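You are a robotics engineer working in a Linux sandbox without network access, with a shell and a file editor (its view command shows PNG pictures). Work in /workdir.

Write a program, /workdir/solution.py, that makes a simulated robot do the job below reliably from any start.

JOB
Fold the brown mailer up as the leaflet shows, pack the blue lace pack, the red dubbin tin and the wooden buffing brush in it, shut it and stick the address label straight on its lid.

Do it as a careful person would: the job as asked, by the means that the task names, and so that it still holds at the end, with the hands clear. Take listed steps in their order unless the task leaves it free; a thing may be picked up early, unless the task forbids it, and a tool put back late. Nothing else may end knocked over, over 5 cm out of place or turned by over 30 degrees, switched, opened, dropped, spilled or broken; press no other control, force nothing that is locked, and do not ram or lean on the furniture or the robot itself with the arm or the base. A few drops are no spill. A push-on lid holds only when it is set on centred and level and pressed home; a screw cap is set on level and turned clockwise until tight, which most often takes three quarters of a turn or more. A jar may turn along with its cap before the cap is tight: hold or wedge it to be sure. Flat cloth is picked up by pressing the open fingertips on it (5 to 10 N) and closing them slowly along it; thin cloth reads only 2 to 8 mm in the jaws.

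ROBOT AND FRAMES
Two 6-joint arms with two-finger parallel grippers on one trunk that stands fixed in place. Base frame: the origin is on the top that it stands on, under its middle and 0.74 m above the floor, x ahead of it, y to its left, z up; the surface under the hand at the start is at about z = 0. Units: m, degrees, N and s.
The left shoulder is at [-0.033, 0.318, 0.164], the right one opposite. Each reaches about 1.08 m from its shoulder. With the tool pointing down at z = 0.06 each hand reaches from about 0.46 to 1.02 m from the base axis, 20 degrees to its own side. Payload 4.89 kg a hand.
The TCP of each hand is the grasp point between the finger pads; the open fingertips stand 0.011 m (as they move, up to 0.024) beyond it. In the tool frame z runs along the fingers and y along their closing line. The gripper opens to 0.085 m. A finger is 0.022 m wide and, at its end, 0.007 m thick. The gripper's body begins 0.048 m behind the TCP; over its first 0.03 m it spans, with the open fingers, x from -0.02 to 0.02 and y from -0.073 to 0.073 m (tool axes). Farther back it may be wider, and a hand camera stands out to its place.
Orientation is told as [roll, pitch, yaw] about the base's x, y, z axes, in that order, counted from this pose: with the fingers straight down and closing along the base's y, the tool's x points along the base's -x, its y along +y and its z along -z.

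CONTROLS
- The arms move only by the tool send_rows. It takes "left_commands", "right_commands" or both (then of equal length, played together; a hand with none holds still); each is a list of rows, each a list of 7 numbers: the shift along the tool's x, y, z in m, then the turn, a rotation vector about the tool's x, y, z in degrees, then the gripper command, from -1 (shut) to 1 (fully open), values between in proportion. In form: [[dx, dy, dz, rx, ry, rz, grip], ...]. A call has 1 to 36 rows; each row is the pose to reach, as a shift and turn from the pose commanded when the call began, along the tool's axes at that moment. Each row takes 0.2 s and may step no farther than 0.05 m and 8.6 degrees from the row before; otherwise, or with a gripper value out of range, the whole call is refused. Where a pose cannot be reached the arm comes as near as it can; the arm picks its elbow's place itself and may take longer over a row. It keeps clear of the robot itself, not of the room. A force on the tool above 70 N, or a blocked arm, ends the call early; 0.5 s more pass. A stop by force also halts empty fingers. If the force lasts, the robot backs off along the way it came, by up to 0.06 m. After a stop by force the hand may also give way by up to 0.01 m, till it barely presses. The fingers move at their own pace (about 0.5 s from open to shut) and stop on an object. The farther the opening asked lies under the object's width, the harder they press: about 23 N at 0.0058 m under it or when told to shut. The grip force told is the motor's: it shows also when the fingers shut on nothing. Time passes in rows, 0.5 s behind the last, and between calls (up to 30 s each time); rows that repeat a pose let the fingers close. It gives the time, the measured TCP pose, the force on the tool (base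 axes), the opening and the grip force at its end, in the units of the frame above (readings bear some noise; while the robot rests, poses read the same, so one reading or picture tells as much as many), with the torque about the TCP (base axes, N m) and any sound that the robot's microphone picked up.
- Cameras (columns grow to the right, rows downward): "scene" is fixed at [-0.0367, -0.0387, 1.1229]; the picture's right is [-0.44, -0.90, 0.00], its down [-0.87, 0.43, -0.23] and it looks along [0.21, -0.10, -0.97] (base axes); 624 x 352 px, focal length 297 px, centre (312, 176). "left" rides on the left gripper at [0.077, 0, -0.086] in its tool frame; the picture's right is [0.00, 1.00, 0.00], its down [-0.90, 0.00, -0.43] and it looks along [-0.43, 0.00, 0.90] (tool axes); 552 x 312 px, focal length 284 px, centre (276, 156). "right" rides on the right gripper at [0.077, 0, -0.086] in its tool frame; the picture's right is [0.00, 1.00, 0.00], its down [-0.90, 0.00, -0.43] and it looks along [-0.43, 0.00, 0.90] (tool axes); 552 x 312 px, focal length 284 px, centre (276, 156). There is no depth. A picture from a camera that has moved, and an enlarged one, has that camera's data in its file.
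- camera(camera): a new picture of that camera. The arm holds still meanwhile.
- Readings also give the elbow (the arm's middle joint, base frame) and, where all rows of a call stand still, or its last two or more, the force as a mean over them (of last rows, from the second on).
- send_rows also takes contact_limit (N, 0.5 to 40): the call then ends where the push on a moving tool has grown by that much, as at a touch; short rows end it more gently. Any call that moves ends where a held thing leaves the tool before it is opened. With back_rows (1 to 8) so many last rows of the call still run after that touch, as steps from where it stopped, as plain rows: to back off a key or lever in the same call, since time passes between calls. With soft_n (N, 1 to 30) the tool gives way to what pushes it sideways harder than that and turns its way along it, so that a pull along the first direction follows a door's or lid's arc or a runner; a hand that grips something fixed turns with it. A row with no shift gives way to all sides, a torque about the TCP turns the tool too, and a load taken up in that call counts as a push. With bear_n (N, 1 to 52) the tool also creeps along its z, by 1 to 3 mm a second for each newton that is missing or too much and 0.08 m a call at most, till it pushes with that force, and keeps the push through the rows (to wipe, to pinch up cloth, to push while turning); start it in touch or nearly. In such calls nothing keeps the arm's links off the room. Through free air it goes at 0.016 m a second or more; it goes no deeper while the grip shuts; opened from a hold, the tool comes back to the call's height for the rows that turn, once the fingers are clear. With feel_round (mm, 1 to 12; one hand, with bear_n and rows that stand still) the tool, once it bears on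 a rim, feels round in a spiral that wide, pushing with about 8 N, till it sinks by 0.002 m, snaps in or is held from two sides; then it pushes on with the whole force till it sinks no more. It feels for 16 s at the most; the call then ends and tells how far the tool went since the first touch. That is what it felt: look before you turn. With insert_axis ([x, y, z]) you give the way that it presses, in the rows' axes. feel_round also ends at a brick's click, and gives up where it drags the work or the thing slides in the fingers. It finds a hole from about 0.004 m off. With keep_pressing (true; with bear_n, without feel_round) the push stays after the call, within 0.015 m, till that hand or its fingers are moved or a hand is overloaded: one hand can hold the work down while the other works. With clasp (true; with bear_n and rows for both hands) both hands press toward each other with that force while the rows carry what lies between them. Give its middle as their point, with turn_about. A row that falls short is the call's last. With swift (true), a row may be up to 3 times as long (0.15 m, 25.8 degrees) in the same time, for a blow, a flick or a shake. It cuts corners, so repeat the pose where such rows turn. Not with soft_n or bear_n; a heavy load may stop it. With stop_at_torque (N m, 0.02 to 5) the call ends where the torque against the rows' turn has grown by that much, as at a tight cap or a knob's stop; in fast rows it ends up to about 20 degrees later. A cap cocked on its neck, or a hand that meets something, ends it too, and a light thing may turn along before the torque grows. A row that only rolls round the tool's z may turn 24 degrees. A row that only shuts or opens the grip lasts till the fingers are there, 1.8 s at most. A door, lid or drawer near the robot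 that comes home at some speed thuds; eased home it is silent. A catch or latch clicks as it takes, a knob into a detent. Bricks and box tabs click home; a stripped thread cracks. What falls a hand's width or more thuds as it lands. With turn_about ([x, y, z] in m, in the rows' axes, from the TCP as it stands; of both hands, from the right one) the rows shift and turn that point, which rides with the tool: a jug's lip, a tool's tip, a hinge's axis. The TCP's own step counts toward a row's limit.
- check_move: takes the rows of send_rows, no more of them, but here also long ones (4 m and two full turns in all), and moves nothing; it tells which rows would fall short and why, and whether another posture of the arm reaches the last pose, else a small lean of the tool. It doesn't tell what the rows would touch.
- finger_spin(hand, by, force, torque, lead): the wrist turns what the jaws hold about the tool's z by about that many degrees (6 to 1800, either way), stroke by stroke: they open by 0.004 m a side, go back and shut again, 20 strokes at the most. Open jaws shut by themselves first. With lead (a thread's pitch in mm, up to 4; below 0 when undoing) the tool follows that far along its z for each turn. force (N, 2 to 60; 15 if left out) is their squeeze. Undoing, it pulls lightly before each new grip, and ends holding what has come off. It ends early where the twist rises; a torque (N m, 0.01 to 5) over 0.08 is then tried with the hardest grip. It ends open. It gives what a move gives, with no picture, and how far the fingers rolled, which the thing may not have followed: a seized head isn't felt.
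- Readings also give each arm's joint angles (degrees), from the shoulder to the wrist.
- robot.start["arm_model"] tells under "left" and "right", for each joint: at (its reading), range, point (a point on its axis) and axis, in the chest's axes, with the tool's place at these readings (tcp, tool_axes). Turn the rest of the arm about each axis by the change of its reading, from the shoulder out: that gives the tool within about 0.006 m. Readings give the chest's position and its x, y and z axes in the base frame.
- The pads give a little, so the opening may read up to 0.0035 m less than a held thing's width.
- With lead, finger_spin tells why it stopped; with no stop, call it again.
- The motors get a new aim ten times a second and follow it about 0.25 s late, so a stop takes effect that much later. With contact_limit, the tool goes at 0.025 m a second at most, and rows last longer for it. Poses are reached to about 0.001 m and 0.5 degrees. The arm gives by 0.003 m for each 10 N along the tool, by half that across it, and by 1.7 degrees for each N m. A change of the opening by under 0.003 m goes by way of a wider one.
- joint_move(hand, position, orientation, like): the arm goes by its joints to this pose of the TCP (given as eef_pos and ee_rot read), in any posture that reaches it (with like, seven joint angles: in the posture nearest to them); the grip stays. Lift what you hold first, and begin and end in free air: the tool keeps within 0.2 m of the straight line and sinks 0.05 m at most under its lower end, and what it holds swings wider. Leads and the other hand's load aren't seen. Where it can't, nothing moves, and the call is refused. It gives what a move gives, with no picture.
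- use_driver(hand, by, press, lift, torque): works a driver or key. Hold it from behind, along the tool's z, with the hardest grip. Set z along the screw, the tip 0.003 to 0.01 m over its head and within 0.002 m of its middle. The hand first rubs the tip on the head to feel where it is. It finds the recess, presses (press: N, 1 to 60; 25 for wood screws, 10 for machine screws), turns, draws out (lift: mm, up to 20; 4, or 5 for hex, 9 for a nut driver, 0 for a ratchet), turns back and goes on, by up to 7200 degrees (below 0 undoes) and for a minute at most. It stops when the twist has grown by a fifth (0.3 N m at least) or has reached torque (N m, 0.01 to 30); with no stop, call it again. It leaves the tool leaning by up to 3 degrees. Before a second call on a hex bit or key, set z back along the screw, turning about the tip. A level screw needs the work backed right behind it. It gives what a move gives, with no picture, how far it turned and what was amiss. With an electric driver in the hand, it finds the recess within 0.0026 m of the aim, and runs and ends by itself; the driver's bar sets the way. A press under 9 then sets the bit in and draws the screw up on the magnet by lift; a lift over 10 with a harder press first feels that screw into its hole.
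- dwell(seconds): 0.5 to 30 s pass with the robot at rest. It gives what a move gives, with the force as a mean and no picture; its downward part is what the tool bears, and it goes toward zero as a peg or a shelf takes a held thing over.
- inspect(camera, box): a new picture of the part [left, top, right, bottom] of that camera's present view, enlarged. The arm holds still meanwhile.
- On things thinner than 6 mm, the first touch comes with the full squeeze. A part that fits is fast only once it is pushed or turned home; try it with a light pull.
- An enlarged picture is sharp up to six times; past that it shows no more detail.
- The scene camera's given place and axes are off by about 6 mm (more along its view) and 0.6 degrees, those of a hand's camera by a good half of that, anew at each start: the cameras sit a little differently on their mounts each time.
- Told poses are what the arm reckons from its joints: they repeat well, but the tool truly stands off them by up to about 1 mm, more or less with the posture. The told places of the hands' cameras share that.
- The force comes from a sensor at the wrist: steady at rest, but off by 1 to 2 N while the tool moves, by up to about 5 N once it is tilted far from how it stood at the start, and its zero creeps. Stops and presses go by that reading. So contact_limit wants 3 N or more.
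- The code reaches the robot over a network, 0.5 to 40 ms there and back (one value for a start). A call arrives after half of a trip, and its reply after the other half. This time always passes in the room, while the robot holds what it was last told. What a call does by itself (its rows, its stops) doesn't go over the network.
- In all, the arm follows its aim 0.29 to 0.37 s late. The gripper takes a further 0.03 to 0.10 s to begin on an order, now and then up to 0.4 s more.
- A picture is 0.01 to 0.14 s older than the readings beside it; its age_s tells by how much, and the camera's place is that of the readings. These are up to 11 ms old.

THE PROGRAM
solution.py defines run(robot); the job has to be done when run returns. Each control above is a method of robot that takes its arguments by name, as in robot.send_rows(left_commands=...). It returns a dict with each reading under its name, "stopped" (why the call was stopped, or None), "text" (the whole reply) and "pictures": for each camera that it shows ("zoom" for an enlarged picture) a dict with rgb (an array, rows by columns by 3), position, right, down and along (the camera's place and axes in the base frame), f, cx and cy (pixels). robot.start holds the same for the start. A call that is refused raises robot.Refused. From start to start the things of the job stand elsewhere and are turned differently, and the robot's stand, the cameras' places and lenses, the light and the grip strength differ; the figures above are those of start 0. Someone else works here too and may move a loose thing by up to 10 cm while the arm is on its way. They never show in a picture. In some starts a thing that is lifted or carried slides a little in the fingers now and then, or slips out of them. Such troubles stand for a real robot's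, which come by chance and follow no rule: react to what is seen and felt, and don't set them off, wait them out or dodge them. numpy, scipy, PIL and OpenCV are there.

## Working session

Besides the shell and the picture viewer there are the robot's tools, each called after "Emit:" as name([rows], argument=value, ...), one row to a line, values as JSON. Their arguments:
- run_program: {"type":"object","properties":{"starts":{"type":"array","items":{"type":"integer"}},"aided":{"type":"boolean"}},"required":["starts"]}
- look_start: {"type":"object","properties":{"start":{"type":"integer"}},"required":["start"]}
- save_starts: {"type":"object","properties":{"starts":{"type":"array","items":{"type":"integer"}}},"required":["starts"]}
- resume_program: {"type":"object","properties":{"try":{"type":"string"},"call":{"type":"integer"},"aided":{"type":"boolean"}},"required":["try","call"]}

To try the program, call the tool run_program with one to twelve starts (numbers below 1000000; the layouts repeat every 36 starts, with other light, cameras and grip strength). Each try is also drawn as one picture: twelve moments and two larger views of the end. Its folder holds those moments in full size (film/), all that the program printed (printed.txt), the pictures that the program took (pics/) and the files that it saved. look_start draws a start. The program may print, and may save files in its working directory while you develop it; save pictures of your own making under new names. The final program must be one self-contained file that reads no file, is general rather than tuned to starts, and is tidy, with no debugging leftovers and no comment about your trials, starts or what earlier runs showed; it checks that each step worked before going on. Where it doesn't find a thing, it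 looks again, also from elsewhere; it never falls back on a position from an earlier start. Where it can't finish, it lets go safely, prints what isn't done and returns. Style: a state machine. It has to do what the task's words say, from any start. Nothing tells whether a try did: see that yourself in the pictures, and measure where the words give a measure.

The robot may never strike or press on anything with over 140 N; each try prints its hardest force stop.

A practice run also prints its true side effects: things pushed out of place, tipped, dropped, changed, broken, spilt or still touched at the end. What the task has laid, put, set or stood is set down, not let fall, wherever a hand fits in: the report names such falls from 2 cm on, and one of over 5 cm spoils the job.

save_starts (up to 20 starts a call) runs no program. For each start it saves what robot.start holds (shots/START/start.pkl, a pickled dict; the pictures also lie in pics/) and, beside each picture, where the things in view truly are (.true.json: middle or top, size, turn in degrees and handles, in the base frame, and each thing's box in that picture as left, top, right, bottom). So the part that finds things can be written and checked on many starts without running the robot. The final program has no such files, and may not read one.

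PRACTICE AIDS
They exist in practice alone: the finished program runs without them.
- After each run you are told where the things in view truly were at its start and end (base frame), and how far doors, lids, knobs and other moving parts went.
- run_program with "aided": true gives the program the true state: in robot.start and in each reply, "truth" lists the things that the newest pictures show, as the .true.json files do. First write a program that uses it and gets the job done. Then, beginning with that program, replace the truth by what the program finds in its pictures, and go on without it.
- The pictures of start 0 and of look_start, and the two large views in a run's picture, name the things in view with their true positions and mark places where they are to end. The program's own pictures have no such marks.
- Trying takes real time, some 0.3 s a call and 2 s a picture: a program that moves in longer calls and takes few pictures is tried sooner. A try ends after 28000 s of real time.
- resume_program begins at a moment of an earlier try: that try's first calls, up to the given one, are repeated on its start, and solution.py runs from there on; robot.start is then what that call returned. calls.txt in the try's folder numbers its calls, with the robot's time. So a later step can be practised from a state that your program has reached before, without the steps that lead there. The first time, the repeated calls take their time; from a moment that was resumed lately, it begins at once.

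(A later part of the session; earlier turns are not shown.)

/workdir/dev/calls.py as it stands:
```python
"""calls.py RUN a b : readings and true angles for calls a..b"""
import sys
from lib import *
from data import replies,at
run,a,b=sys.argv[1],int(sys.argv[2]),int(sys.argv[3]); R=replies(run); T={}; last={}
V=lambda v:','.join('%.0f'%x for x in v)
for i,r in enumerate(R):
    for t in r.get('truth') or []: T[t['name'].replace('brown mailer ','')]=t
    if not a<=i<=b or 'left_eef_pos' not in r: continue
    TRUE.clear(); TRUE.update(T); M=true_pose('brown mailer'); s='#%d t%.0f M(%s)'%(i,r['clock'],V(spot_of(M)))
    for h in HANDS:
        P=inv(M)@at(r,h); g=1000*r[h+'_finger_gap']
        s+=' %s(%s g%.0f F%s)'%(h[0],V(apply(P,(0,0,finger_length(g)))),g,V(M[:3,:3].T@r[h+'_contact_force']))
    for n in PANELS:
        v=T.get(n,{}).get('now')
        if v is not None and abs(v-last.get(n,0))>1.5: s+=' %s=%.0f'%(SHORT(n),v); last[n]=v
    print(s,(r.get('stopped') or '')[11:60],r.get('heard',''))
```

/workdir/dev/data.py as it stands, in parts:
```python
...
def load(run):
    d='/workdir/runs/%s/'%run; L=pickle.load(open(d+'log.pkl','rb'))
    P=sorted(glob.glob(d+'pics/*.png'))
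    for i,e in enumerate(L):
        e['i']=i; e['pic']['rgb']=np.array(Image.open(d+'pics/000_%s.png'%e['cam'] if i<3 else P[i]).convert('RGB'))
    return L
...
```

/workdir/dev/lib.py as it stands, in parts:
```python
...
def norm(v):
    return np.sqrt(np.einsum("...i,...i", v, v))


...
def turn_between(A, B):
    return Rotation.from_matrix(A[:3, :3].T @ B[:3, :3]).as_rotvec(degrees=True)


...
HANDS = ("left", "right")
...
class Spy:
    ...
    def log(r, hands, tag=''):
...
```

View /workdir/pics/m.png

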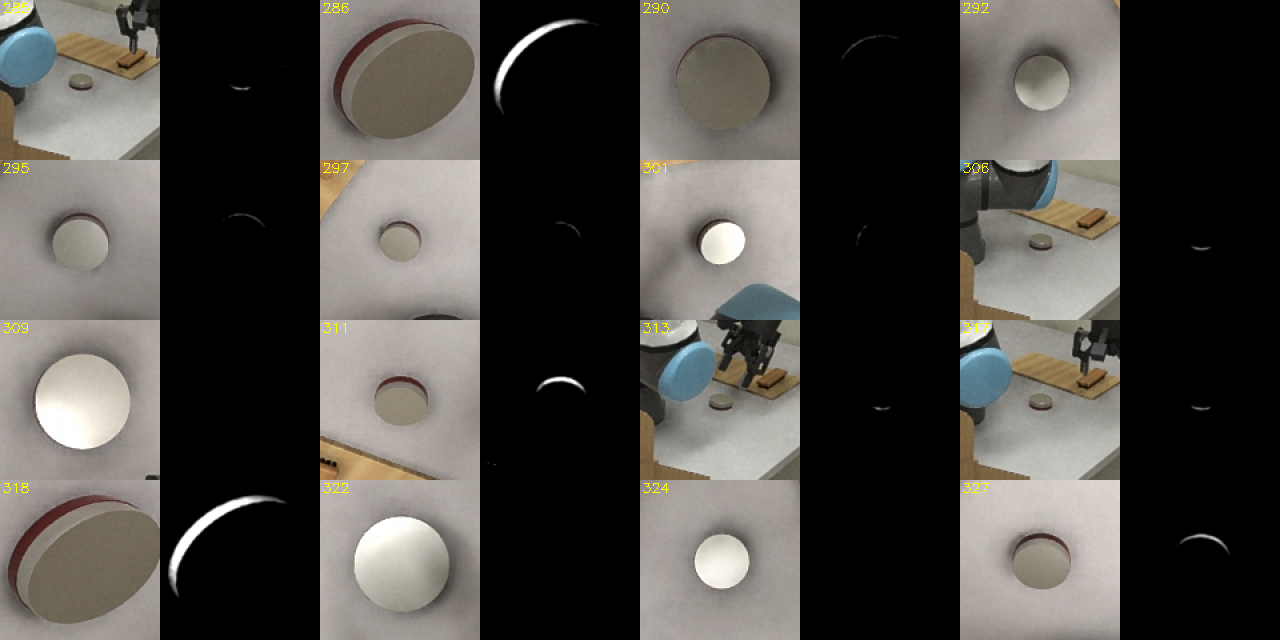

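```bash
cd /workdir; cat src/e_rig.py; sed -n 250,260p runs/089_start243/calls.txt | cut -c1-160; cat dev/t_rec.py | sed -n 1,100p
```

```text
# --------------------------------------------------------------------------
# Moving the hands
# --------------------------------------------------------------------------

GIVE = 0.3  # mm that the arm yields for each newton along the tool
FIRM = 16.0  # N of grip that hold the goods; the full grip may crush them


def command(start, T, gap):
    return [float(value) for value in (*(inv(start) @ T)[:3, 3] / 1000, *turn_between(start, T), 2 * gap / OPEN - 1)]


def is_slight(shortfall):
    short = re.search(r"short by ([\d.]+) m and ([\d.]+)", shortfall)
    return bool(short) and float(short[1]) < 0.011 and float(short[2]) < 5


class Rig:
    """The robot, moved through keys (pose, finger gap) in the base frame."""

    def __init__(self, robot, room):
        self.robot, self.room, self.reading = robot, room, robot.start
        self.aim = {hand: self.at(hand) for hand in HANDS}
        self.gap = {hand: min(self.opening(hand), OPEN) for hand in HANDS}
        self.shut = dict.fromkeys(HANDS, 0.0)  # the gap that is asked for where a key has none
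        self.loads = {}  # hand: (balls in the tool's frame, their radius) for what it carries
        self.heard = ""

    def at(self, hand):
        axes = Rotation.from_euler("xyz", self.reading[f"{hand}_ee_rot"], degrees=True).as_matrix() @ DOWN
        return pose(1000 * np.array(self.reading[f"{hand}_eef_pos"]), axes)

    def opening(self, hand):
        return 1000 * self.reading[f"{hand}_finger_gap"]

    def force(self, hand):
        return np.array(self.reading[f"{hand}_contact_force"])

    def squeeze(self, hand):
        return self.reading[f"{hand}_grip_force"]

    def angles(self, hand):
        read, aimed = np.delete(self.reading[f"{hand}_joint angles"], 2), joints(hand, self.aim[hand], 12)
        read[4] = 180 - read[4] if hand == "left" else read[4]
        return np.where(np.isnan(aimed), read, aimed)

    def balls(self, hand):
        return arm_shape(hand, self.angles(hand), self.gap[hand])[1]

    def send(self, rows, **options):
        """Plays rows {hand: keys}. Returns whether an asked-for touch ended them."""
        while any(rows.values()):
            count = min(np.argmax([norm(turn_between(self.aim[hand], T)) > 165 for T, _ in keys[:36]] + [True])
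                        for hand, keys in rows.items())
            commands = {f"{hand}_commands": self.commands(hand, keys[:count]) for hand, keys in rows.items()}
            self.reading = self.robot.send_rows(**commands, **options)
            self.heard += self.reading.get("heard", "")
            stopped = self.reading["stopped"] or next(
                (text for name, text in self.reading.items() if "out of reach" in name), None)
            if stopped:
                return self.go_on(stopped, rows, count, options)
            rows = {hand: keys[count:] for hand, keys in rows.items()}
        return False

    def go_on(self, stopped, rows, count, options):
        """Deals with a call that ended early. Card that springs off the fingers ends one, and
        so does a row that falls a little short: after these the rows go on."""
        idle = {hand: [(self.aim[hand], self.gap[hand])] for hand in HANDS if hand not in rows}
        self.aim.update({hand: self.at(hand) for hand in (HANDS if self.reading["stopped"] else rows)})
        if "as was asked" in stopped:
            return True
        sprung = "left the tool" in stopped
        if sprung and any(hand in self.loads for hand in rows):
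            raise Trouble("what the hand held has slipped out")
        if not sprung and not is_slight(stopped):
            raise (Cramped if "short by" in stopped else Trouble)(f"the arm stopped: {stopped}")
        if any(norm(keys[0][0][:3, 3] - self.aim[hand][:3, 3]) > 2 for hand, keys in idle.items()):
            self.move(idle, 60)
        done = int(re.search(r"\d+|$", stopped)[0] or count) - sprung
        rest = {hand: keys[done:] for hand, keys in rows.items()}
        self.gap.update({hand: keys[0][1] for hand, keys in rest.items() if keys})
        return self.move(rest, 245, **options)

    def commands(self, hand, keys):
        start, rows = self.aim[hand], []
        for T, gap in keys:
            if abs(gap - self.gap[hand]) > 3.2 or gap == 0:
                self.gap[hand] = gap
            rows.append(command(start, T, self.gap[hand]))
            self.aim[hand] = T
        return rows

    def rehearse(self, hand, keys):
        """Asks the robot whether it would take a hand through these keys."""
        keys = thinned(keys)
        rows = [command(self.aim[hand], *keys[k]) for k in np.linspace(0, len(keys) - 1, min(len(keys), 36), dtype=int)]
        for name, text in self.robot.check_move(**{f"{hand}_commands": rows}).items():
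            if "fall short" in name and not is_slight(text):
                raise Cramped(f"the arm would stop: {text}")

    def move(self, ways, speed=100.0, settle=0, **options):
        """Moves the hands together through their keys {hand: keys}, at up to speed mm/s."""
        rows = {hand: [(self.aim[hand], self.gap[hand])] for hand in ways}
        for keys in zip(*ways.values()):
            pairs = [(rows[hand][-1], (T, gap or self.shut[hand])) for hand, (T, gap) in zip(ways, keys)]
            need = max(max(norm(B[:3, 3] - A[:3, 3]) / (0.2 * speed), norm(turn_between(A, B)) / 8.2)
                       for (A, _), (B, _) in pairs)
            count = max(1, int(np.ceil(need - 1e-6)))
            for hand, ((A, a), (B, b)) in zip(ways, pairs):
                rows[hand] += [(blend(A, B, u), a + u * (b - a)) for u in np.arange(1, count + 1) / count]
        return self.send({hand: keys[1:] + keys[-1:] * settle for hand, keys in rows.items()}, **options)

    def nudge(self, hand, shift, speed=30.0, **options):
        return self.move({hand: [(shifted(self.aim[hand], shift), self.gap[hand])]}, speed, **options)

    def fingers(self, hand, gap):
        self.move({hand: [(self.aim[hand], gap)]}, settle=1)

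    def grip(self, hand, width):
        """Shuts the fingers, firmly but no harder, on something at most this wide. Returns whether they hold it."""
        gap = width + 2.0
        while gap > 10:
            self.gap[hand] = gap = gap - (2 if self.squeeze(hand) > 4 else 3.5)
            self.fingers(hand, gap)
            if self.squeeze(hand) > FIRM:
                self.shut[hand] = gap
                return self.opening(hand) < width + 6
        return False

    def unload(self, hand):
        self.shut[hand] = 0.0
        del self.loads[hand]

    def dwell(self, seconds):
        self.reading = self.robot.dwell(seconds=seconds)

    def routes(self, moves, berth):
        """The routes for moves (hand, joint angles, gap) made one after the other, or None."""
        boxes = self.room.card(as_seen=berth < 5)
        arms = {hand: (self.angles(hand), self.gap[hand]) for hand in HANDS}
        legs = []
        for hand, q, gap in moves:
            other = arm_shape(OTHER[hand], *arms[OTHER[hand]])[1]
            if arms_gap(arm_shape(hand, q, gap)[1], other) < -5:
                return None
            legs.append((hand, arms[hand][0], q, max(gap, arms[hand][1]), other))
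            arms[hand] = q, gap
        routes = []
        for hand, start, end, gap, other in legs:
            load = self.loads.get(hand)
            routes.append(find_route(lambda q: self.room.travel_gap(hand, q, gap, other, boxes, load), start, end, berth))
            if routes[-1] is None:
                return None
        return routes

    def follow(self, hand, route, gap):
        poses = arm_shape(hand, route, gap)[0]
        kept = [0]
        for k in range(1, len(poses) - 1):
            A, B = poses[kept[-1]], poses[k + 1]
            if norm(B[:3, 3] - A[:3, 3]) > 96 or norm(turn_between(A, B)) > 16.4 or \
                    np.abs(route[k + 1] - route[kept[-1]])[:5].max() > 14:
                kept.append(k)
        if np.ptp(route, axis=0).max() > 0.01 or gap != self.gap[hand]:
            self.move({hand: [(poses[k], gap) for k in kept[1:] + [-1]]}, 240)

    def rests(self, hand, balls):
        """Postures in which an arm keeps clear of the other one's balls, the nearest first."""
        now = self.angles(hand)
        postures = np.vstack([now, RESTS + now * (0, 0, 0, 0, 0, 1)])
        boxes = self.room.card()
        clear = self.room.travel_gap(hand, postures[:, None], self.gap[hand], balls, boxes).min(1)
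        clear[0] = clear[0] if self.aim[hand][2, 3] > 300 else -np.inf
        cost = cramp(clear, 0) + np.abs(postures - now).max(1)
        return [(hand, postures[k], self.gap[hand]) for k in np.argsort(cost) if np.isfinite(cost[k])]

    def travel(self, strokes, alone=False):
        if not self.try_travel(strokes, alone):
            raise Cramped("the arms find no clear way")

    def try_travel(self, strokes, alone=False):
        """Takes hands through free air to the first of their keys {hand: keys}.
        Unless one is to move alone, a hand without keys gets out of their way."""
        goals = {hand: (hand, joints(hand, keys[0][0], 4), keys[0][1]) for hand, keys in strokes.items()}
        if np.isnan([q for _, q, _ in goals.values()]).any():
            return False
        orders = list(itertools.permutations(goals.values())) if alone or len(goals) == 2 else []
        for hand in () if alone else goals:
            last = [goals[OTHER[hand]]] if len(goals) == 2 else []
            for rest in self.rests(OTHER[hand], key_balls(hand, strokes[hand]))[:4]:
                orders.append([rest, goals[hand], *last])
                orders += [[aside, rest, goals[hand], *last] for aside in self.rests(hand, arm_shape(*rest)[1][None])[:1]]
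        for berth, moves in itertools.product((22, 11, 5, 2), orders):
            routes = self.routes(moves, berth)
            if routes:
                for (hand, _, gap), route in zip(moves, routes):
                    self.follow(hand, route, gap)
                return True
        return False

    def press(self, hand, on, force):
        """Presses the fingertips down with about this force on what is expected at the key `on`."""
        free = self.force(hand)[2]
        self.move({hand: [(shifted(on[0], -GIVE * force * Z), on[1])]}, 30, settle=1)
        for _ in range(6):
            missing = force - (self.force(hand)[2] - free)
            if abs(missing) < 1.5 + 0.15 * force:
                return
            self.nudge(hand, -GIVE * missing * Z, settle=1)
        raise Trouble("the fingers do not bear where they should")

    def slide(self, hand, keys, force):
        """Moves pressed fingertips along with a steady force, and lifts them off."""
        self.move({hand: keys}, 70, bear_n=force)
        self.nudge(hand, 12 * Z, settle=2)
        self.aim[hand] = self.at(hand)

    def feel(self, hand, on):
        """How much higher than at the key `on` the fingertips meet what is under them."""
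        self.press(hand, on, 5)
        return self.at(hand)[2, 3] - on[0][2, 3]

    def back_off(self, hand, wider):
        """Opens a hand that may be touching something, and draws it back and up as far as there is room."""
        def clearance(T, boxes):
            gap = self.room.travel_gap(hand, joints(hand, T, 2), self.gap[hand], self.balls(OTHER[hand]), boxes)
            return np.nan_to_num(gap, nan=-1000, neginf=-1000)

        def attempt(T, gap):
            with contextlib.suppress(Trouble):
                return not self.move({hand: [(T, gap)]}, 60, settle=1)

        self.aim[hand] = self.at(hand)
        if wider and clearance(self.aim[hand], self.room.card()) < 8:
            attempt(self.aim[hand], min(self.opening(hand) + wider, OPEN))
        for _ in range(6):
            here, back = self.aim[hand], -self.aim[hand][:3, 2]
            ways = [shifted(here, shift) for shift in (30 * back + 4 * Z, 20 * back + 20 * Z, 30 * Z)]
            ways += sorted((shifted(here, 20 * (Z + heading(way))) for way in range(0, 360, 45)),
                           key=lambda T: -clearance(T, []))[:3]
            ways = [T for T in ways if clearance(T, []) > np.clip(clearance(here, []), -100, 0) - 2]
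            if clearance(here, self.room.card()) >= 8 or not any(attempt(T, self.gap[hand]) for T in ways):
                break
250 493.9 s camera
251 494.0 s camera
252 495.9 s send_rows
253 497.3 s send_rows
254 497.3 s camera
255 497.3 s camera
256 497.4 s check_move
257 499.6 s send_rows
258 500.9 s send_rows
259 501.9 s send_rows
260 503.1 s send_rows
import pickle, traceback, sys
def V(v): return ','.join('%.0f' % x for x in v)
class Rec(Spy):
    """Records every reply, for replay."""
    def __init__(s, robot):
        s.replies, s.pics, s.job = [], [], None
        s.out, s.rep = open('trace.txt', 'w'), open('replies.pkl', 'wb')
        Spy.__init__(s, robot)
    def note(s, r):
        Spy.note(s, r)
        bare = {k: v for k, v in r.items() if k not in ('pictures', 'text')}
        bare['pictures'] = {c: {k: v for k, v in p.items() if k != 'rgb'} for c, p in (r.get('pictures') or {}).items()}
        pickle.dump(bare, s.rep); s.rep.flush()
        for n in s.fresh: SEEN[n] = s.calls
        j = s.job
        for c, p in bare['pictures'].items():
            e = dict(call=s.calls + 1, cam=c, tag='/'.join(f.name for f in traceback.extract_stack()[-9:-3] if '<' not in f.name), pic=p, true=dict(TRUE), fresh=list(s.fresh))
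            if j: e.update(at={h: j.rig.at(h) for h in HANDS}, aim=dict(j.rig.aim), gap=dict(j.rig.gap), prior=j.room.mailer, folds=dict(j.room.folds), angles=dict(j.room.angles))
            s.pics.append(e)
        if r.get('stopped') and 'as was asked' not in r['stopped']: s.say('   #%d stop: %s' % (s.calls + 1, r['stopped'][:90]))
        if r.get('heard'): s.say('   #%d heard %s' % (s.calls + 1, r['heard']))
        return r
    def say(s, text): print(text, file=s.out, flush=True)
SEEN = {}
def errors(j):
    room, out = j.room, ''
    if room.mailer is None: return ''
    if 'brown mailer' in TRUE:
        e = spot_of(inv(true_pose('brown mailer')) @ room.mailer)
        if norm(e * (1, 1, 2)) > 2.5: out += ' ERR(%s)%s' % (V(e), '' if j.robot.calls - SEEN['brown mailer'] < 3 else 'old')
    return out
def traced(j, name):
    state = getattr(j, name)
    def wrapper():
        R, room = j.robot, j.room
        if name in ('plan', 'verify'):
            pickle.dump(dict(room=room, lenses=j.eyes.lenses, mounts=j.eyes.mounts, aim=j.rig.aim, gap=j.rig.gap, state=name,
                             job={k: getattr(j, k) for k in ('itinerary', 'way', 'hauls_made', 'setbacks')}), open('s%d.pkl' % R.calls, 'wb'))
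        head, c0, p0, way, haul = '#%d t%.0f %s' % (R.calls, j.rig.reading['clock'], name), time.process_time(), len(R.pics), j.way, j.haul
        if name == 'drag': head += ' %s%s to %s' % (haul[0][0], '@' if 'push' in haul[1].legs else '_' if 'on' in haul[1].legs else '>', V(spot_of(haul[2][-1])))
        elif way and name not in ('plan', 'verify', 'recover'): head += ' ' + way.hand[0]
        try:
            return state()
        except Exception as e:
            head += ' !!%s: %s [%s]' % (type(e).__name__, str(e)[:110], '/'.join(f.name for f in traceback.extract_tb(e.__traceback__)[2:7]))
            raise
        finally:
            if name == 'survey' and room.mailer is not None:
                head += ' table %s walls %s %s' % (V(room.table.ravel()), V(room.walls.ravel()), [V(b.frame[:2, 3]) for k, b in room.blocks.items() if 'clut' in k])
                for n in room.frames:
                    try: head += ' %s(%s)' % (SHORT(n), V(wrap(spot_of(room.frames[n]) - true_spot(n), np.array([1e9, 1e9, 180])))) if n != 'label' else ''
                    except KeyError: head += ' %s@%s' % (SHORT(n), V(spot_of(room.frames[n])))
            if name in ('plan', 'survey') and room.mailer is not None: head += ' @' + V(spot_of(room.mailer))
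            if name != 'drag': head += errors(j)
            if name == 'verify':
                last = j.__dict__.setdefault('last', {})
                for n in PANELS:
                    t, m = TRUE.get(n, {}).get('now'), room.angles.get(n, 0)
                    if abs((t or m) - last.get(n, 0)) > 4: head += ' %s=%s%s' % (SHORT(n), '%.0f' % t if t is not None else '', '/%.0f' % m if t is None or abs(m - t) > 4 else ''); last[n] = t or m
                for n in [NAMES[x] for x in way.step.result if x in NAMES] + ['address label'] * (way.step.name in ('label', 'smooth')):
                    if n in TRUE: head += ' %s t%s' % (V(spot_of(inv(true_pose('brown mailer')) @ true_pose(n))), TRUE[n].get('tilt'))
                if j.label_spot: head += ' label ' + V(j.label_spot)
            R.say(head + ' p%d c%.0f' % (len(R.pics) - p0, time.process_time() - c0))
            pickle.dump(R.pics, open('log.pkl', 'wb'))
    wrapper.__name__ = name
    return wrapper
def instrument(j):
    j.robot.job = j
    for name in ['survey', 'plan', 'drag', 'latch', 'stow', 'stick', 'verify', 'recover', 'finish'] + [f.__name__ for f in j.steps.values()]:
        setattr(j, name, traced(j, name))
    j.steps = {k: getattr(j, f.__name__) for k, f in j.steps.items()}
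class Here(pickle.Unpickler):
    def find_class(s, m, n): return globals()[n] if n in globals() and not m.startswith(('numpy', 'builtins')) else super().find_class(m, n)
RESUME = None
def restore(R, path):
    S = Here(open(path, 'rb')).load()
    R.start = dict(R.dwell(seconds=0.5), pictures={c: R.camera(camera=c)['pictures'][c] for c in ('scene', 'left', 'right')})
    j = Job(R); j.room.__dict__.update(S['room'].__dict__); j.__dict__.update(S['job']); j.surveyed = True
    j.eyes.lenses, j.eyes.mounts, j.eyes.newest = S['lenses'], S['mounts'], {}; j.rig.gap = S['gap']
    instrument(j); j.survey = getattr(j, S['state'])
    return j
def run(robot):
    import types
    m = sys.modules[Room.__module__] = types.ModuleType(Room.__module__); m.__dict__.update(globals())
    R = Rec(robot)
    if RESUME: j = restore(R, RESUME)
    else: j = Job(R); instrument(j)
    j.run()
    print('t%.0f calls %d pics %d cpu %.0f' % (j.rig.reading['clock'], R.calls, len(R.pics), time.process_time()))
```

```bash
cd /workdir/dev; cat > drift.py <<'EOF'
import sys,pickle
from lib import *
for d in sys.argv[1:]:
    L=pickle.load(open(d+'/log.pkl','rb')); out=d[-3:]
    for h in HANDS:
        last=np.zeros(3)
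        for e in L:
            if 'at' not in e or e['at'][h][2,3]<110: continue
            x=e['at'][h][:3,3]-e['aim'][h][:3,3]
            if norm(x-last)>2.0: out+=' %s#%d(%s %.1f°)'%(h[0],e['call'],','.join('%.0f'%v for v in x),norm(turn_between(e['at'][h],e['aim'][h]))); last=x
    print(out[:420])
EOF
python drift.py ../runs/089*
```

```text
216 r#545(-1,0,-4 0.3°) r#577(0,-0,0 0.0°)
218 l#442(-0,0,-5 0.2°) l#476(-0,0,1 0.2°)
222 l#121(1,1,-3 0.2°) l#217(-1,1,-1 0.3°) l#461(-1,-2,-2 0.4°) l#499(-2,1,-6 0.2°) l#534(-0,0,0 0.2°)
226 l#161(-0,1,-3 0.3°) l#285(0,-1,1 0.3°) l#323(0,-3,-0 0.6°) l#347(-0,0,-0 0.2°) r#478(2,-0,-2 0.4°) r#506(-1,-1,-6 0.5°) r#511(-0,0,-5 0.5°) r#540(-0,1,-1 0.3°)
227 l#64(0,0,-2 0.3°) l#114(0,0,-0 0.1°) l#191(-0,1,2 0.1°) l#237(0,0,-1 0.4°) l#242(2,-2,-1 0.8°) l#251(0,0,0 0.0°) l#456(-1,0,-5 0.5°) l#490(-0,0,-0 0.3°)
231 l#329(-1,-0,-2 0.3°) l#507(1,1,-6 0.4°) l#541(-0,-0,-1 0.2°) r#124(-0,-0,-2 0.2°) r#155(0,0,-0 0.2°)
243 l#208(1,2,3 0.4°) l#221(0,0,-2 0.7°) l#238(2,2,-3 0.5°) l#250(0,0,-1 0.5°) l#577(-1,-0,1 0.2°) r#216(0,1,-9 0.8°) r#276(-1,-1,0 0.2°) r#543(-0,-1,-6 0.2°) r#577(0,-0,-0 0.2°)
245 l#189(-0,-0,-3 0.5°) l#243(1,-3,-3 0.7°) l#255(0,-0,5 0.5°) l#269(1,0,0 0.3°) l#421(-0,-3,2 0.4°) l#439(0,-1,-5 0.7°) l#445(1,-2,-3 0.7°) l#455(-0,1,-5 1.0°) l#483(-0,-0,0 0.2°)
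246 r#188(-2,-1,-1 0.4°) r#200(0,-0,0 0.1°) r#539(0,-1,-6 0.3°) r#571(0,-0,0 0.3°)
247 l#461(-0,-1,-5 0.6°) l#507(-0,0,0 0.2°) r#114(-1,1,-2 0.5°) r#163(-0,-1,-0 0.1°)
249 l#186(2,-2,-1 0.5°) l#248(1,-1,6 0.5°) l#259(0,-1,-1 0.5°) l#271(-3,-2,7 0.4°) l#285(0,0,0 0.0°) l#299(-2,1,-0 0.1°) l#301(-0,0,0 0.4°) l#351(1,0,2 0.2°) l#354(0,-0,0 0.3°) l#365(1,0,1 0.3°) r#186(0,1,2 0.2°) r#266(0,0,0 0.0°) r#390(-1,0,-1 0.2°)
250 l#236(-1,-0,3 0.4°) l#282(-0,-1,-1 0.6°) l#287(1,-4,3 0.9°) l#360(-0,-1,-1 0.9°) l#383(0,-1,2 0.8°) l#405(0,-3,1 0.9°) l#428(0,0,0 0.0°) r#231(-1,0,2 0.5°) r#360(1,-1,-0 0.6°) r#399(1,0,2 0.6°) r#428(-0,0,0 0.3°) r#457(-1,-1,-4 0.2°) r#490(0,0,0 0.0°)
```

```bash
cd /workdir/dev; sed -n 331,452p ../src/c_strokes.py; grep -n "shut\|wing\|stick\|smooth" -A1 ../runs/089_start245/trace.txt | cut -c1-150 | tail -14; c=$(grep " shut " ../runs/089_start245/trace.txt | sed 's/#\([0-9]*\).*/\1/'); python calls.py 089_start245 $c $((c+26)) | cut -c1-170
```

```text
def shutting_steps(folds):
    """The hand creases the tuck flap in a pinch. Astride the lid's corner, one finger then
    guides the flap in behind the front wall while the other brings the lid down."""
    def stroke(x):
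        def point(lid, tuck, beyond, off):
            """The point that far beyond the flap's crease, and off the card's outer side."""
            poses = panel_poses({"back wall": 90, "lid": lid, "tuck flap": tuck})
            return apply(poses["tuck flap" if beyond > 0 else "lid"], (x, 250.5 + beyond, -off))

        def pinch(lid, tuck, beyond=32.0, gap=0.0):
            return key(point(lid, tuck, beyond, -1.5), 180, lid + tuck, 270, gap)

        def front_at(tip, lean, gap):
            return key(tip + rot(X, lean) @ Y * gap / 2, 180, lean, 270, gap)

        def astride(lid, tuck, beyond=47.0):
            front = point(lid, tuck, beyond, 0)
            span = point(lid, tuck, -55, 0) - front
            return front_at(front, atan2(span[2], span[1]), norm(span))

        def closing(lid, lean, off=0.0):
            return front_at(point(lid, 0, -55, off) - rot(X, lean) @ Y * 80, lean, 80)

        return Stroke(
            abs(x),
            come=[pinch(-2, 0, 100, 60)],
            take=[(pinch(-3, 0)[0], 60.0)],
            crease=[pinch(-3, a) for a in (0, 16, 32, 48, 64)],
            ease=[pinch(-3, a) for a in (48, 33)],
            over=[pinch(-3, 33, 85, 30), front_at(point(0, 33, 80, 30), 0, 60), front_at(point(0, 33, 57, 20), -10, 75)],
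            guide=[front_at(point(lid, tuck, beyond, off), lean, 75) for lid, tuck, beyond, off, lean in
                   ((2, 36, 56, 5, -10), (8, 58, 54, 2, -10), (14, 78, 53, 0, -10), (26, 90, 51, 0, -5))]
            + [astride(*angles) for angles in 
               ((39, 97), (45, 110), (49, 118), (58, 118), (69, 117, 39))],
            close=[closing(80, 16), closing(90, 12, -3)],
            leave=[closing(90, 12, 55)])

    work = [way for x in (0, -40) for way in stroke(x).either_way()]
    return [Step("shut", folds, [way.on_side(s) for way in work], {END: {"lid": 90, "tuck flap": 90}},
                 hold=([rim_press().on_side(s)], None)) for s in (1, -1)]


def rim_press():
    """Fingertips pressed on the top of a side wall, clear of the lid's way."""
    over, near, on = (key((x, -5, z), 0, 24, 0, gap=70) for x, z in ((135, 125), (106.5, 88), (106.5, 77.5)))
    return Stroke(0, (90, 0, 0), come=[over, near], on=[on], leave=[near, over])


def goods_grip(name):
    return tool((0, 0, 7), 270, 12, 270, GOODS[name][0])


def goods_picks(name):
    """One of the goods taken across its width, in its own frame. Taken a little askew, it turns into line."""
    grip, wide = goods_grip(name), GOODS[name][0] + 26
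    stroke = Stroke(come=[(shifted(grip, up * Z), wide) for up in (70, 25, 0)], leave=[(shifted(grip, 55 * Z), 0.0)])
    if name == "dubbin tin":
        return [stroke.changed(lying(0, 0, turn)) for turn in range(0, 360, 30)]
    return [stroke.changed(lying(0, 0, turn + askew), cost=8 * abs(askew)) for turn in (0, 180) for askew in (0, -12, 12)]


def goods_placing(name):
    """The hand is too wide to stand upright beside a side wall, so there it leans to the middle."""
    width, (x, y) = GOODS[name][0], PACKED_AT[name]
    s = np.sign(x) * (abs(x) > 30)
    down = pose((x, y, CARD + 0.5)) @ hinge((-s * width / 2, 0, 0), Y, -22 * s) @ goods_grip(name)
    over, low = (shifted(down, (-inward * s, -min(y, 5), up)) for inward, up in ((14, 105), (8, 14)))
    return Stroke(bears=(x, y, 0), come=[(over, 0.0), (low, 0.0)], down=[(down, 0.0)],
                  leave=[(T, width + 6) for T in (down, shifted(down, (-5 * s, 0, 18)), over)])


def label_pinch(aside, camera, bend, rolls=(0, 0, 0), up=0.0):
    """A pinch on the label's free right corner, in the label's frame, with that corner
    bent up and each third of the label's width rolled up."""
    toward = 270 + aside
    T = hinge((0, -LABEL[1] / 6, 0), X, -bend) @ tool((38, -31 - abs(aside) / 12, 0), toward + camera, 90, toward)
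    for x, roll in zip(LABEL[0] * np.array([1, -1, -3]) / 6, -np.diff(rolls, append=0)):
        T = hinge((x, 0, 0), Y, -roll) @ T
    return shifted(T, up * Z), 0.0


def label_peel(aside, camera, bend):
    """One fingertip gets under the label's free edge and lifts it against the other. The
    label holds fast when pulled flat, so it is then peeled off the feeder from one side."""
    pinch, wide = label_pinch(aside, camera, bend)[0], max(33 / cos(bend), 40)
    out = -22 * pinch[:3, 2] - 6 * Y
    lower_tip = apply(hinge((0, -LABEL[1] / 6, 0), X, -bend), (0, -31, -wide / 2))
    under = shifted(pinch, (0, min(19 * cos(bend) / sin(bend) - 49, -35), -19) - lower_tip)
    return Stroke(
        3 * abs(aside) + bend ** 2 / 12,
        come=[(shifted(under, shift), wide) for shift in (out - 22 * pinch[:3, 2] + 8 * Z, out, 0 * out)]
        + [(pinch, 20.0)],
        peel=[label_pinch(aside, camera, bend + 3, rolls) for rolls in ((18, 0, 0), (18, 20, 0), (18, 30, 30))],
        leave=[label_pinch(aside, camera, bend + 3, (10, 30, 30), 85)])


def label_lay(aside, camera):
    """The label is let down flat but for its pinched corner; then the finger is peeled off the glue."""
    steep = 50 + abs(aside) / 4
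    laid, opening = label_pinch(aside, camera, steep)[0], np.array([0, sin(steep), cos(steep)])
    return Stroke(
        come=[label_pinch(aside, camera, 35, up=100)],
        lay=[label_pinch(aside, camera, 35, up=12), (laid, 0.0)],
        free=[(shifted(laid, opening * gap / 2), gap) for gap in (0.0, 24.0)],
        leave=[(shifted(laid, shift), 24.0) for shift in (12 * opening - (0, 20, -2), (0, -18, 50))])


def label_holds(side, place):
    """Fingertips pressed on the label's side away from its pinched corner."""
    return [stroke.on_side(side).changed(place) for lean, toward in ((0, 0), (20, 90), (20, 180))
            for stroke in presses(-28, 14, toward, 0, 50, lean, toward, 0.0)]


def smoothing_steps(folds):
    """The fingertips dab the label down all over."""
    x, y, z = LABEL_AT
    dabs = [(0, 0), (0, 31), (0, -31), (60, 0), (60, 33), (60, -33)]
    stroke = Stroke(bears=(x, y, 0), come=[key((x, y, z + 50), 90)],
                    dabs=[key((x, y + dy, z), 90, gap=gap) for gap, dy in dabs],
                    leave=[key((x, y, z + 50), 90, gap=60)])
    crosswise = stroke.changed(hinge(LABEL_AT, Z, 90))
    return [Step("smooth", folds, stroke.either_way() + crosswise.either_way(), {END: {"smoothing": True}})]
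53:#328 t561 wing l p4 c0
54-#342 t599 verify bw=91 llw=90 p3 c0
--
58:#359 t626 wing l p4 c0
59-#374 t656 verify rlw=90 p4 c1
--
64:#381 t659 shut r ERR(12,10,-6) p4 c0
65-#411 t713 verify l=83/89 tf=94/90 p3 c0
--
68:#426 t732 stick r ERR(-2,2,1) p3 c0
69-#437 t751 verify l=92/83 tf=88 14,3,1 t2 label 14,2,0 p3 c1
--
74:#452 t770 smooth l p2 c0
75-#481 t808 verify 14,2,1 t2 label 14,2,1 p3 c1
#382 t666 M(274,-170,4) l(145,-17,187 g70 F-0,-1,0) r(-30,-69,100 g60 F1,1,0) fw=90 bw=91 rfe=90 rbe=90 row=90 rwt=85 riw=94 rlw=90 lfe=90 lbe=90 low=90 lwt=88 liw=92 llw
#383 t668 M(274,-170,4) l(136,-4,125 g70 F-1,-0,0) r(-30,-69,100 g60 F1,-0,-0)  
#384 t674 M(274,-170,4) l(136,-4,125 g70 F-0,-1,0) r(-0,52,293 g60 F1,-1,0)  
#385 t675 M(274,-170,4) l(136,-4,125 g70 F-0,-1,-0) r(1,68,293 g60 F1,-0,0)  
#388 t676 M(274,-170,4) l(107,-6,88 g70 F-1,-1,-0) r(1,67,293 g60 F1,-1,-1)  
#389 t678 M(274,-170,4) l(108,-6,77 g72 F-2,0,15) r(1,67,293 g60 F1,-1,-0)  
#390 t679 M(274,-170,4) l(108,-6,77 g73 F-2,2,20) r(1,67,293 g60 F1,-0,-0)  
#394 t680 M(274,-170,4) l(108,-6,77 g73 F-1,1,21) r(1,68,230 g60 F1,0,0)  
#395 t682 M(274,-170,4) l(109,-6,77 g73 F-1,1,20) r(1,67,225 g3 F0,-1,1) l=-5  
#396 t684 M(272,-170,4) l(110,-6,76 g73 F-1,1,18) r(2,38,209 g3 F-1,-1,2) bw=88 l=1 tf=62  
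#397 t687 M(272,-170,4) l(111,-6,75 g73 F-1,1,18) r(2,37,209 g3 F-1,-2,3)  
#398 t688 M(272,-170,3) l(111,-4,75 g73 F-1,1,18) r(2,50,221 g3 F1,-1,2) tf=32  
#399 t690 M(272,-170,3) l(111,-4,75 g73 F-0,1,18) r(2,49,221 g30 F1,-0,-0)  
#400 t692 M(272,-170,3) l(111,-4,75 g73 F-0,1,18) r(1,84,246 g75 F1,0,1)  
#401 t698 M(272,-170,3) l(111,-5,76 g71 F0,-0,4) r(2,-12,115 g56 F1,0,2) bw=91 l=46 tf=117 row 25 (right hand): the held thing left the tool 
#402 t698 M(272,-170,3) l(110,-4,76 g73 F0,0,21) r(2,-12,115 g56 F0,-0,3)  
#403 t700 M(272,-170,3) l(110,-4,75 g73 F0,0,21) r(2,-20,92 g57 F1,-1,4) l=64  
#404 t701 M(269,-176,7) l(113,-9,74 g71 F-1,0,2) r(4,-25,86 g81 F2,1,1) fw=84 l=68 tf=101 row 4 (left hand): the held thing left the tool;  
#405 t703 M(267,-180,8) l(116,-7,74 g73 F0,-5,15) r(6,-22,87 g81 F1,0,2)  
#406 t704 M(267,-180,8) l(116,-6,74 g73 F0,-5,14) r(6,-28,76 g84 F0,5,16) l=84 tf=96  
#407 t709 M(267,-180,8) l(116,-6,74 g73 F0,-5,14) r(6,-28,76 g84 F0,5,15)  
```

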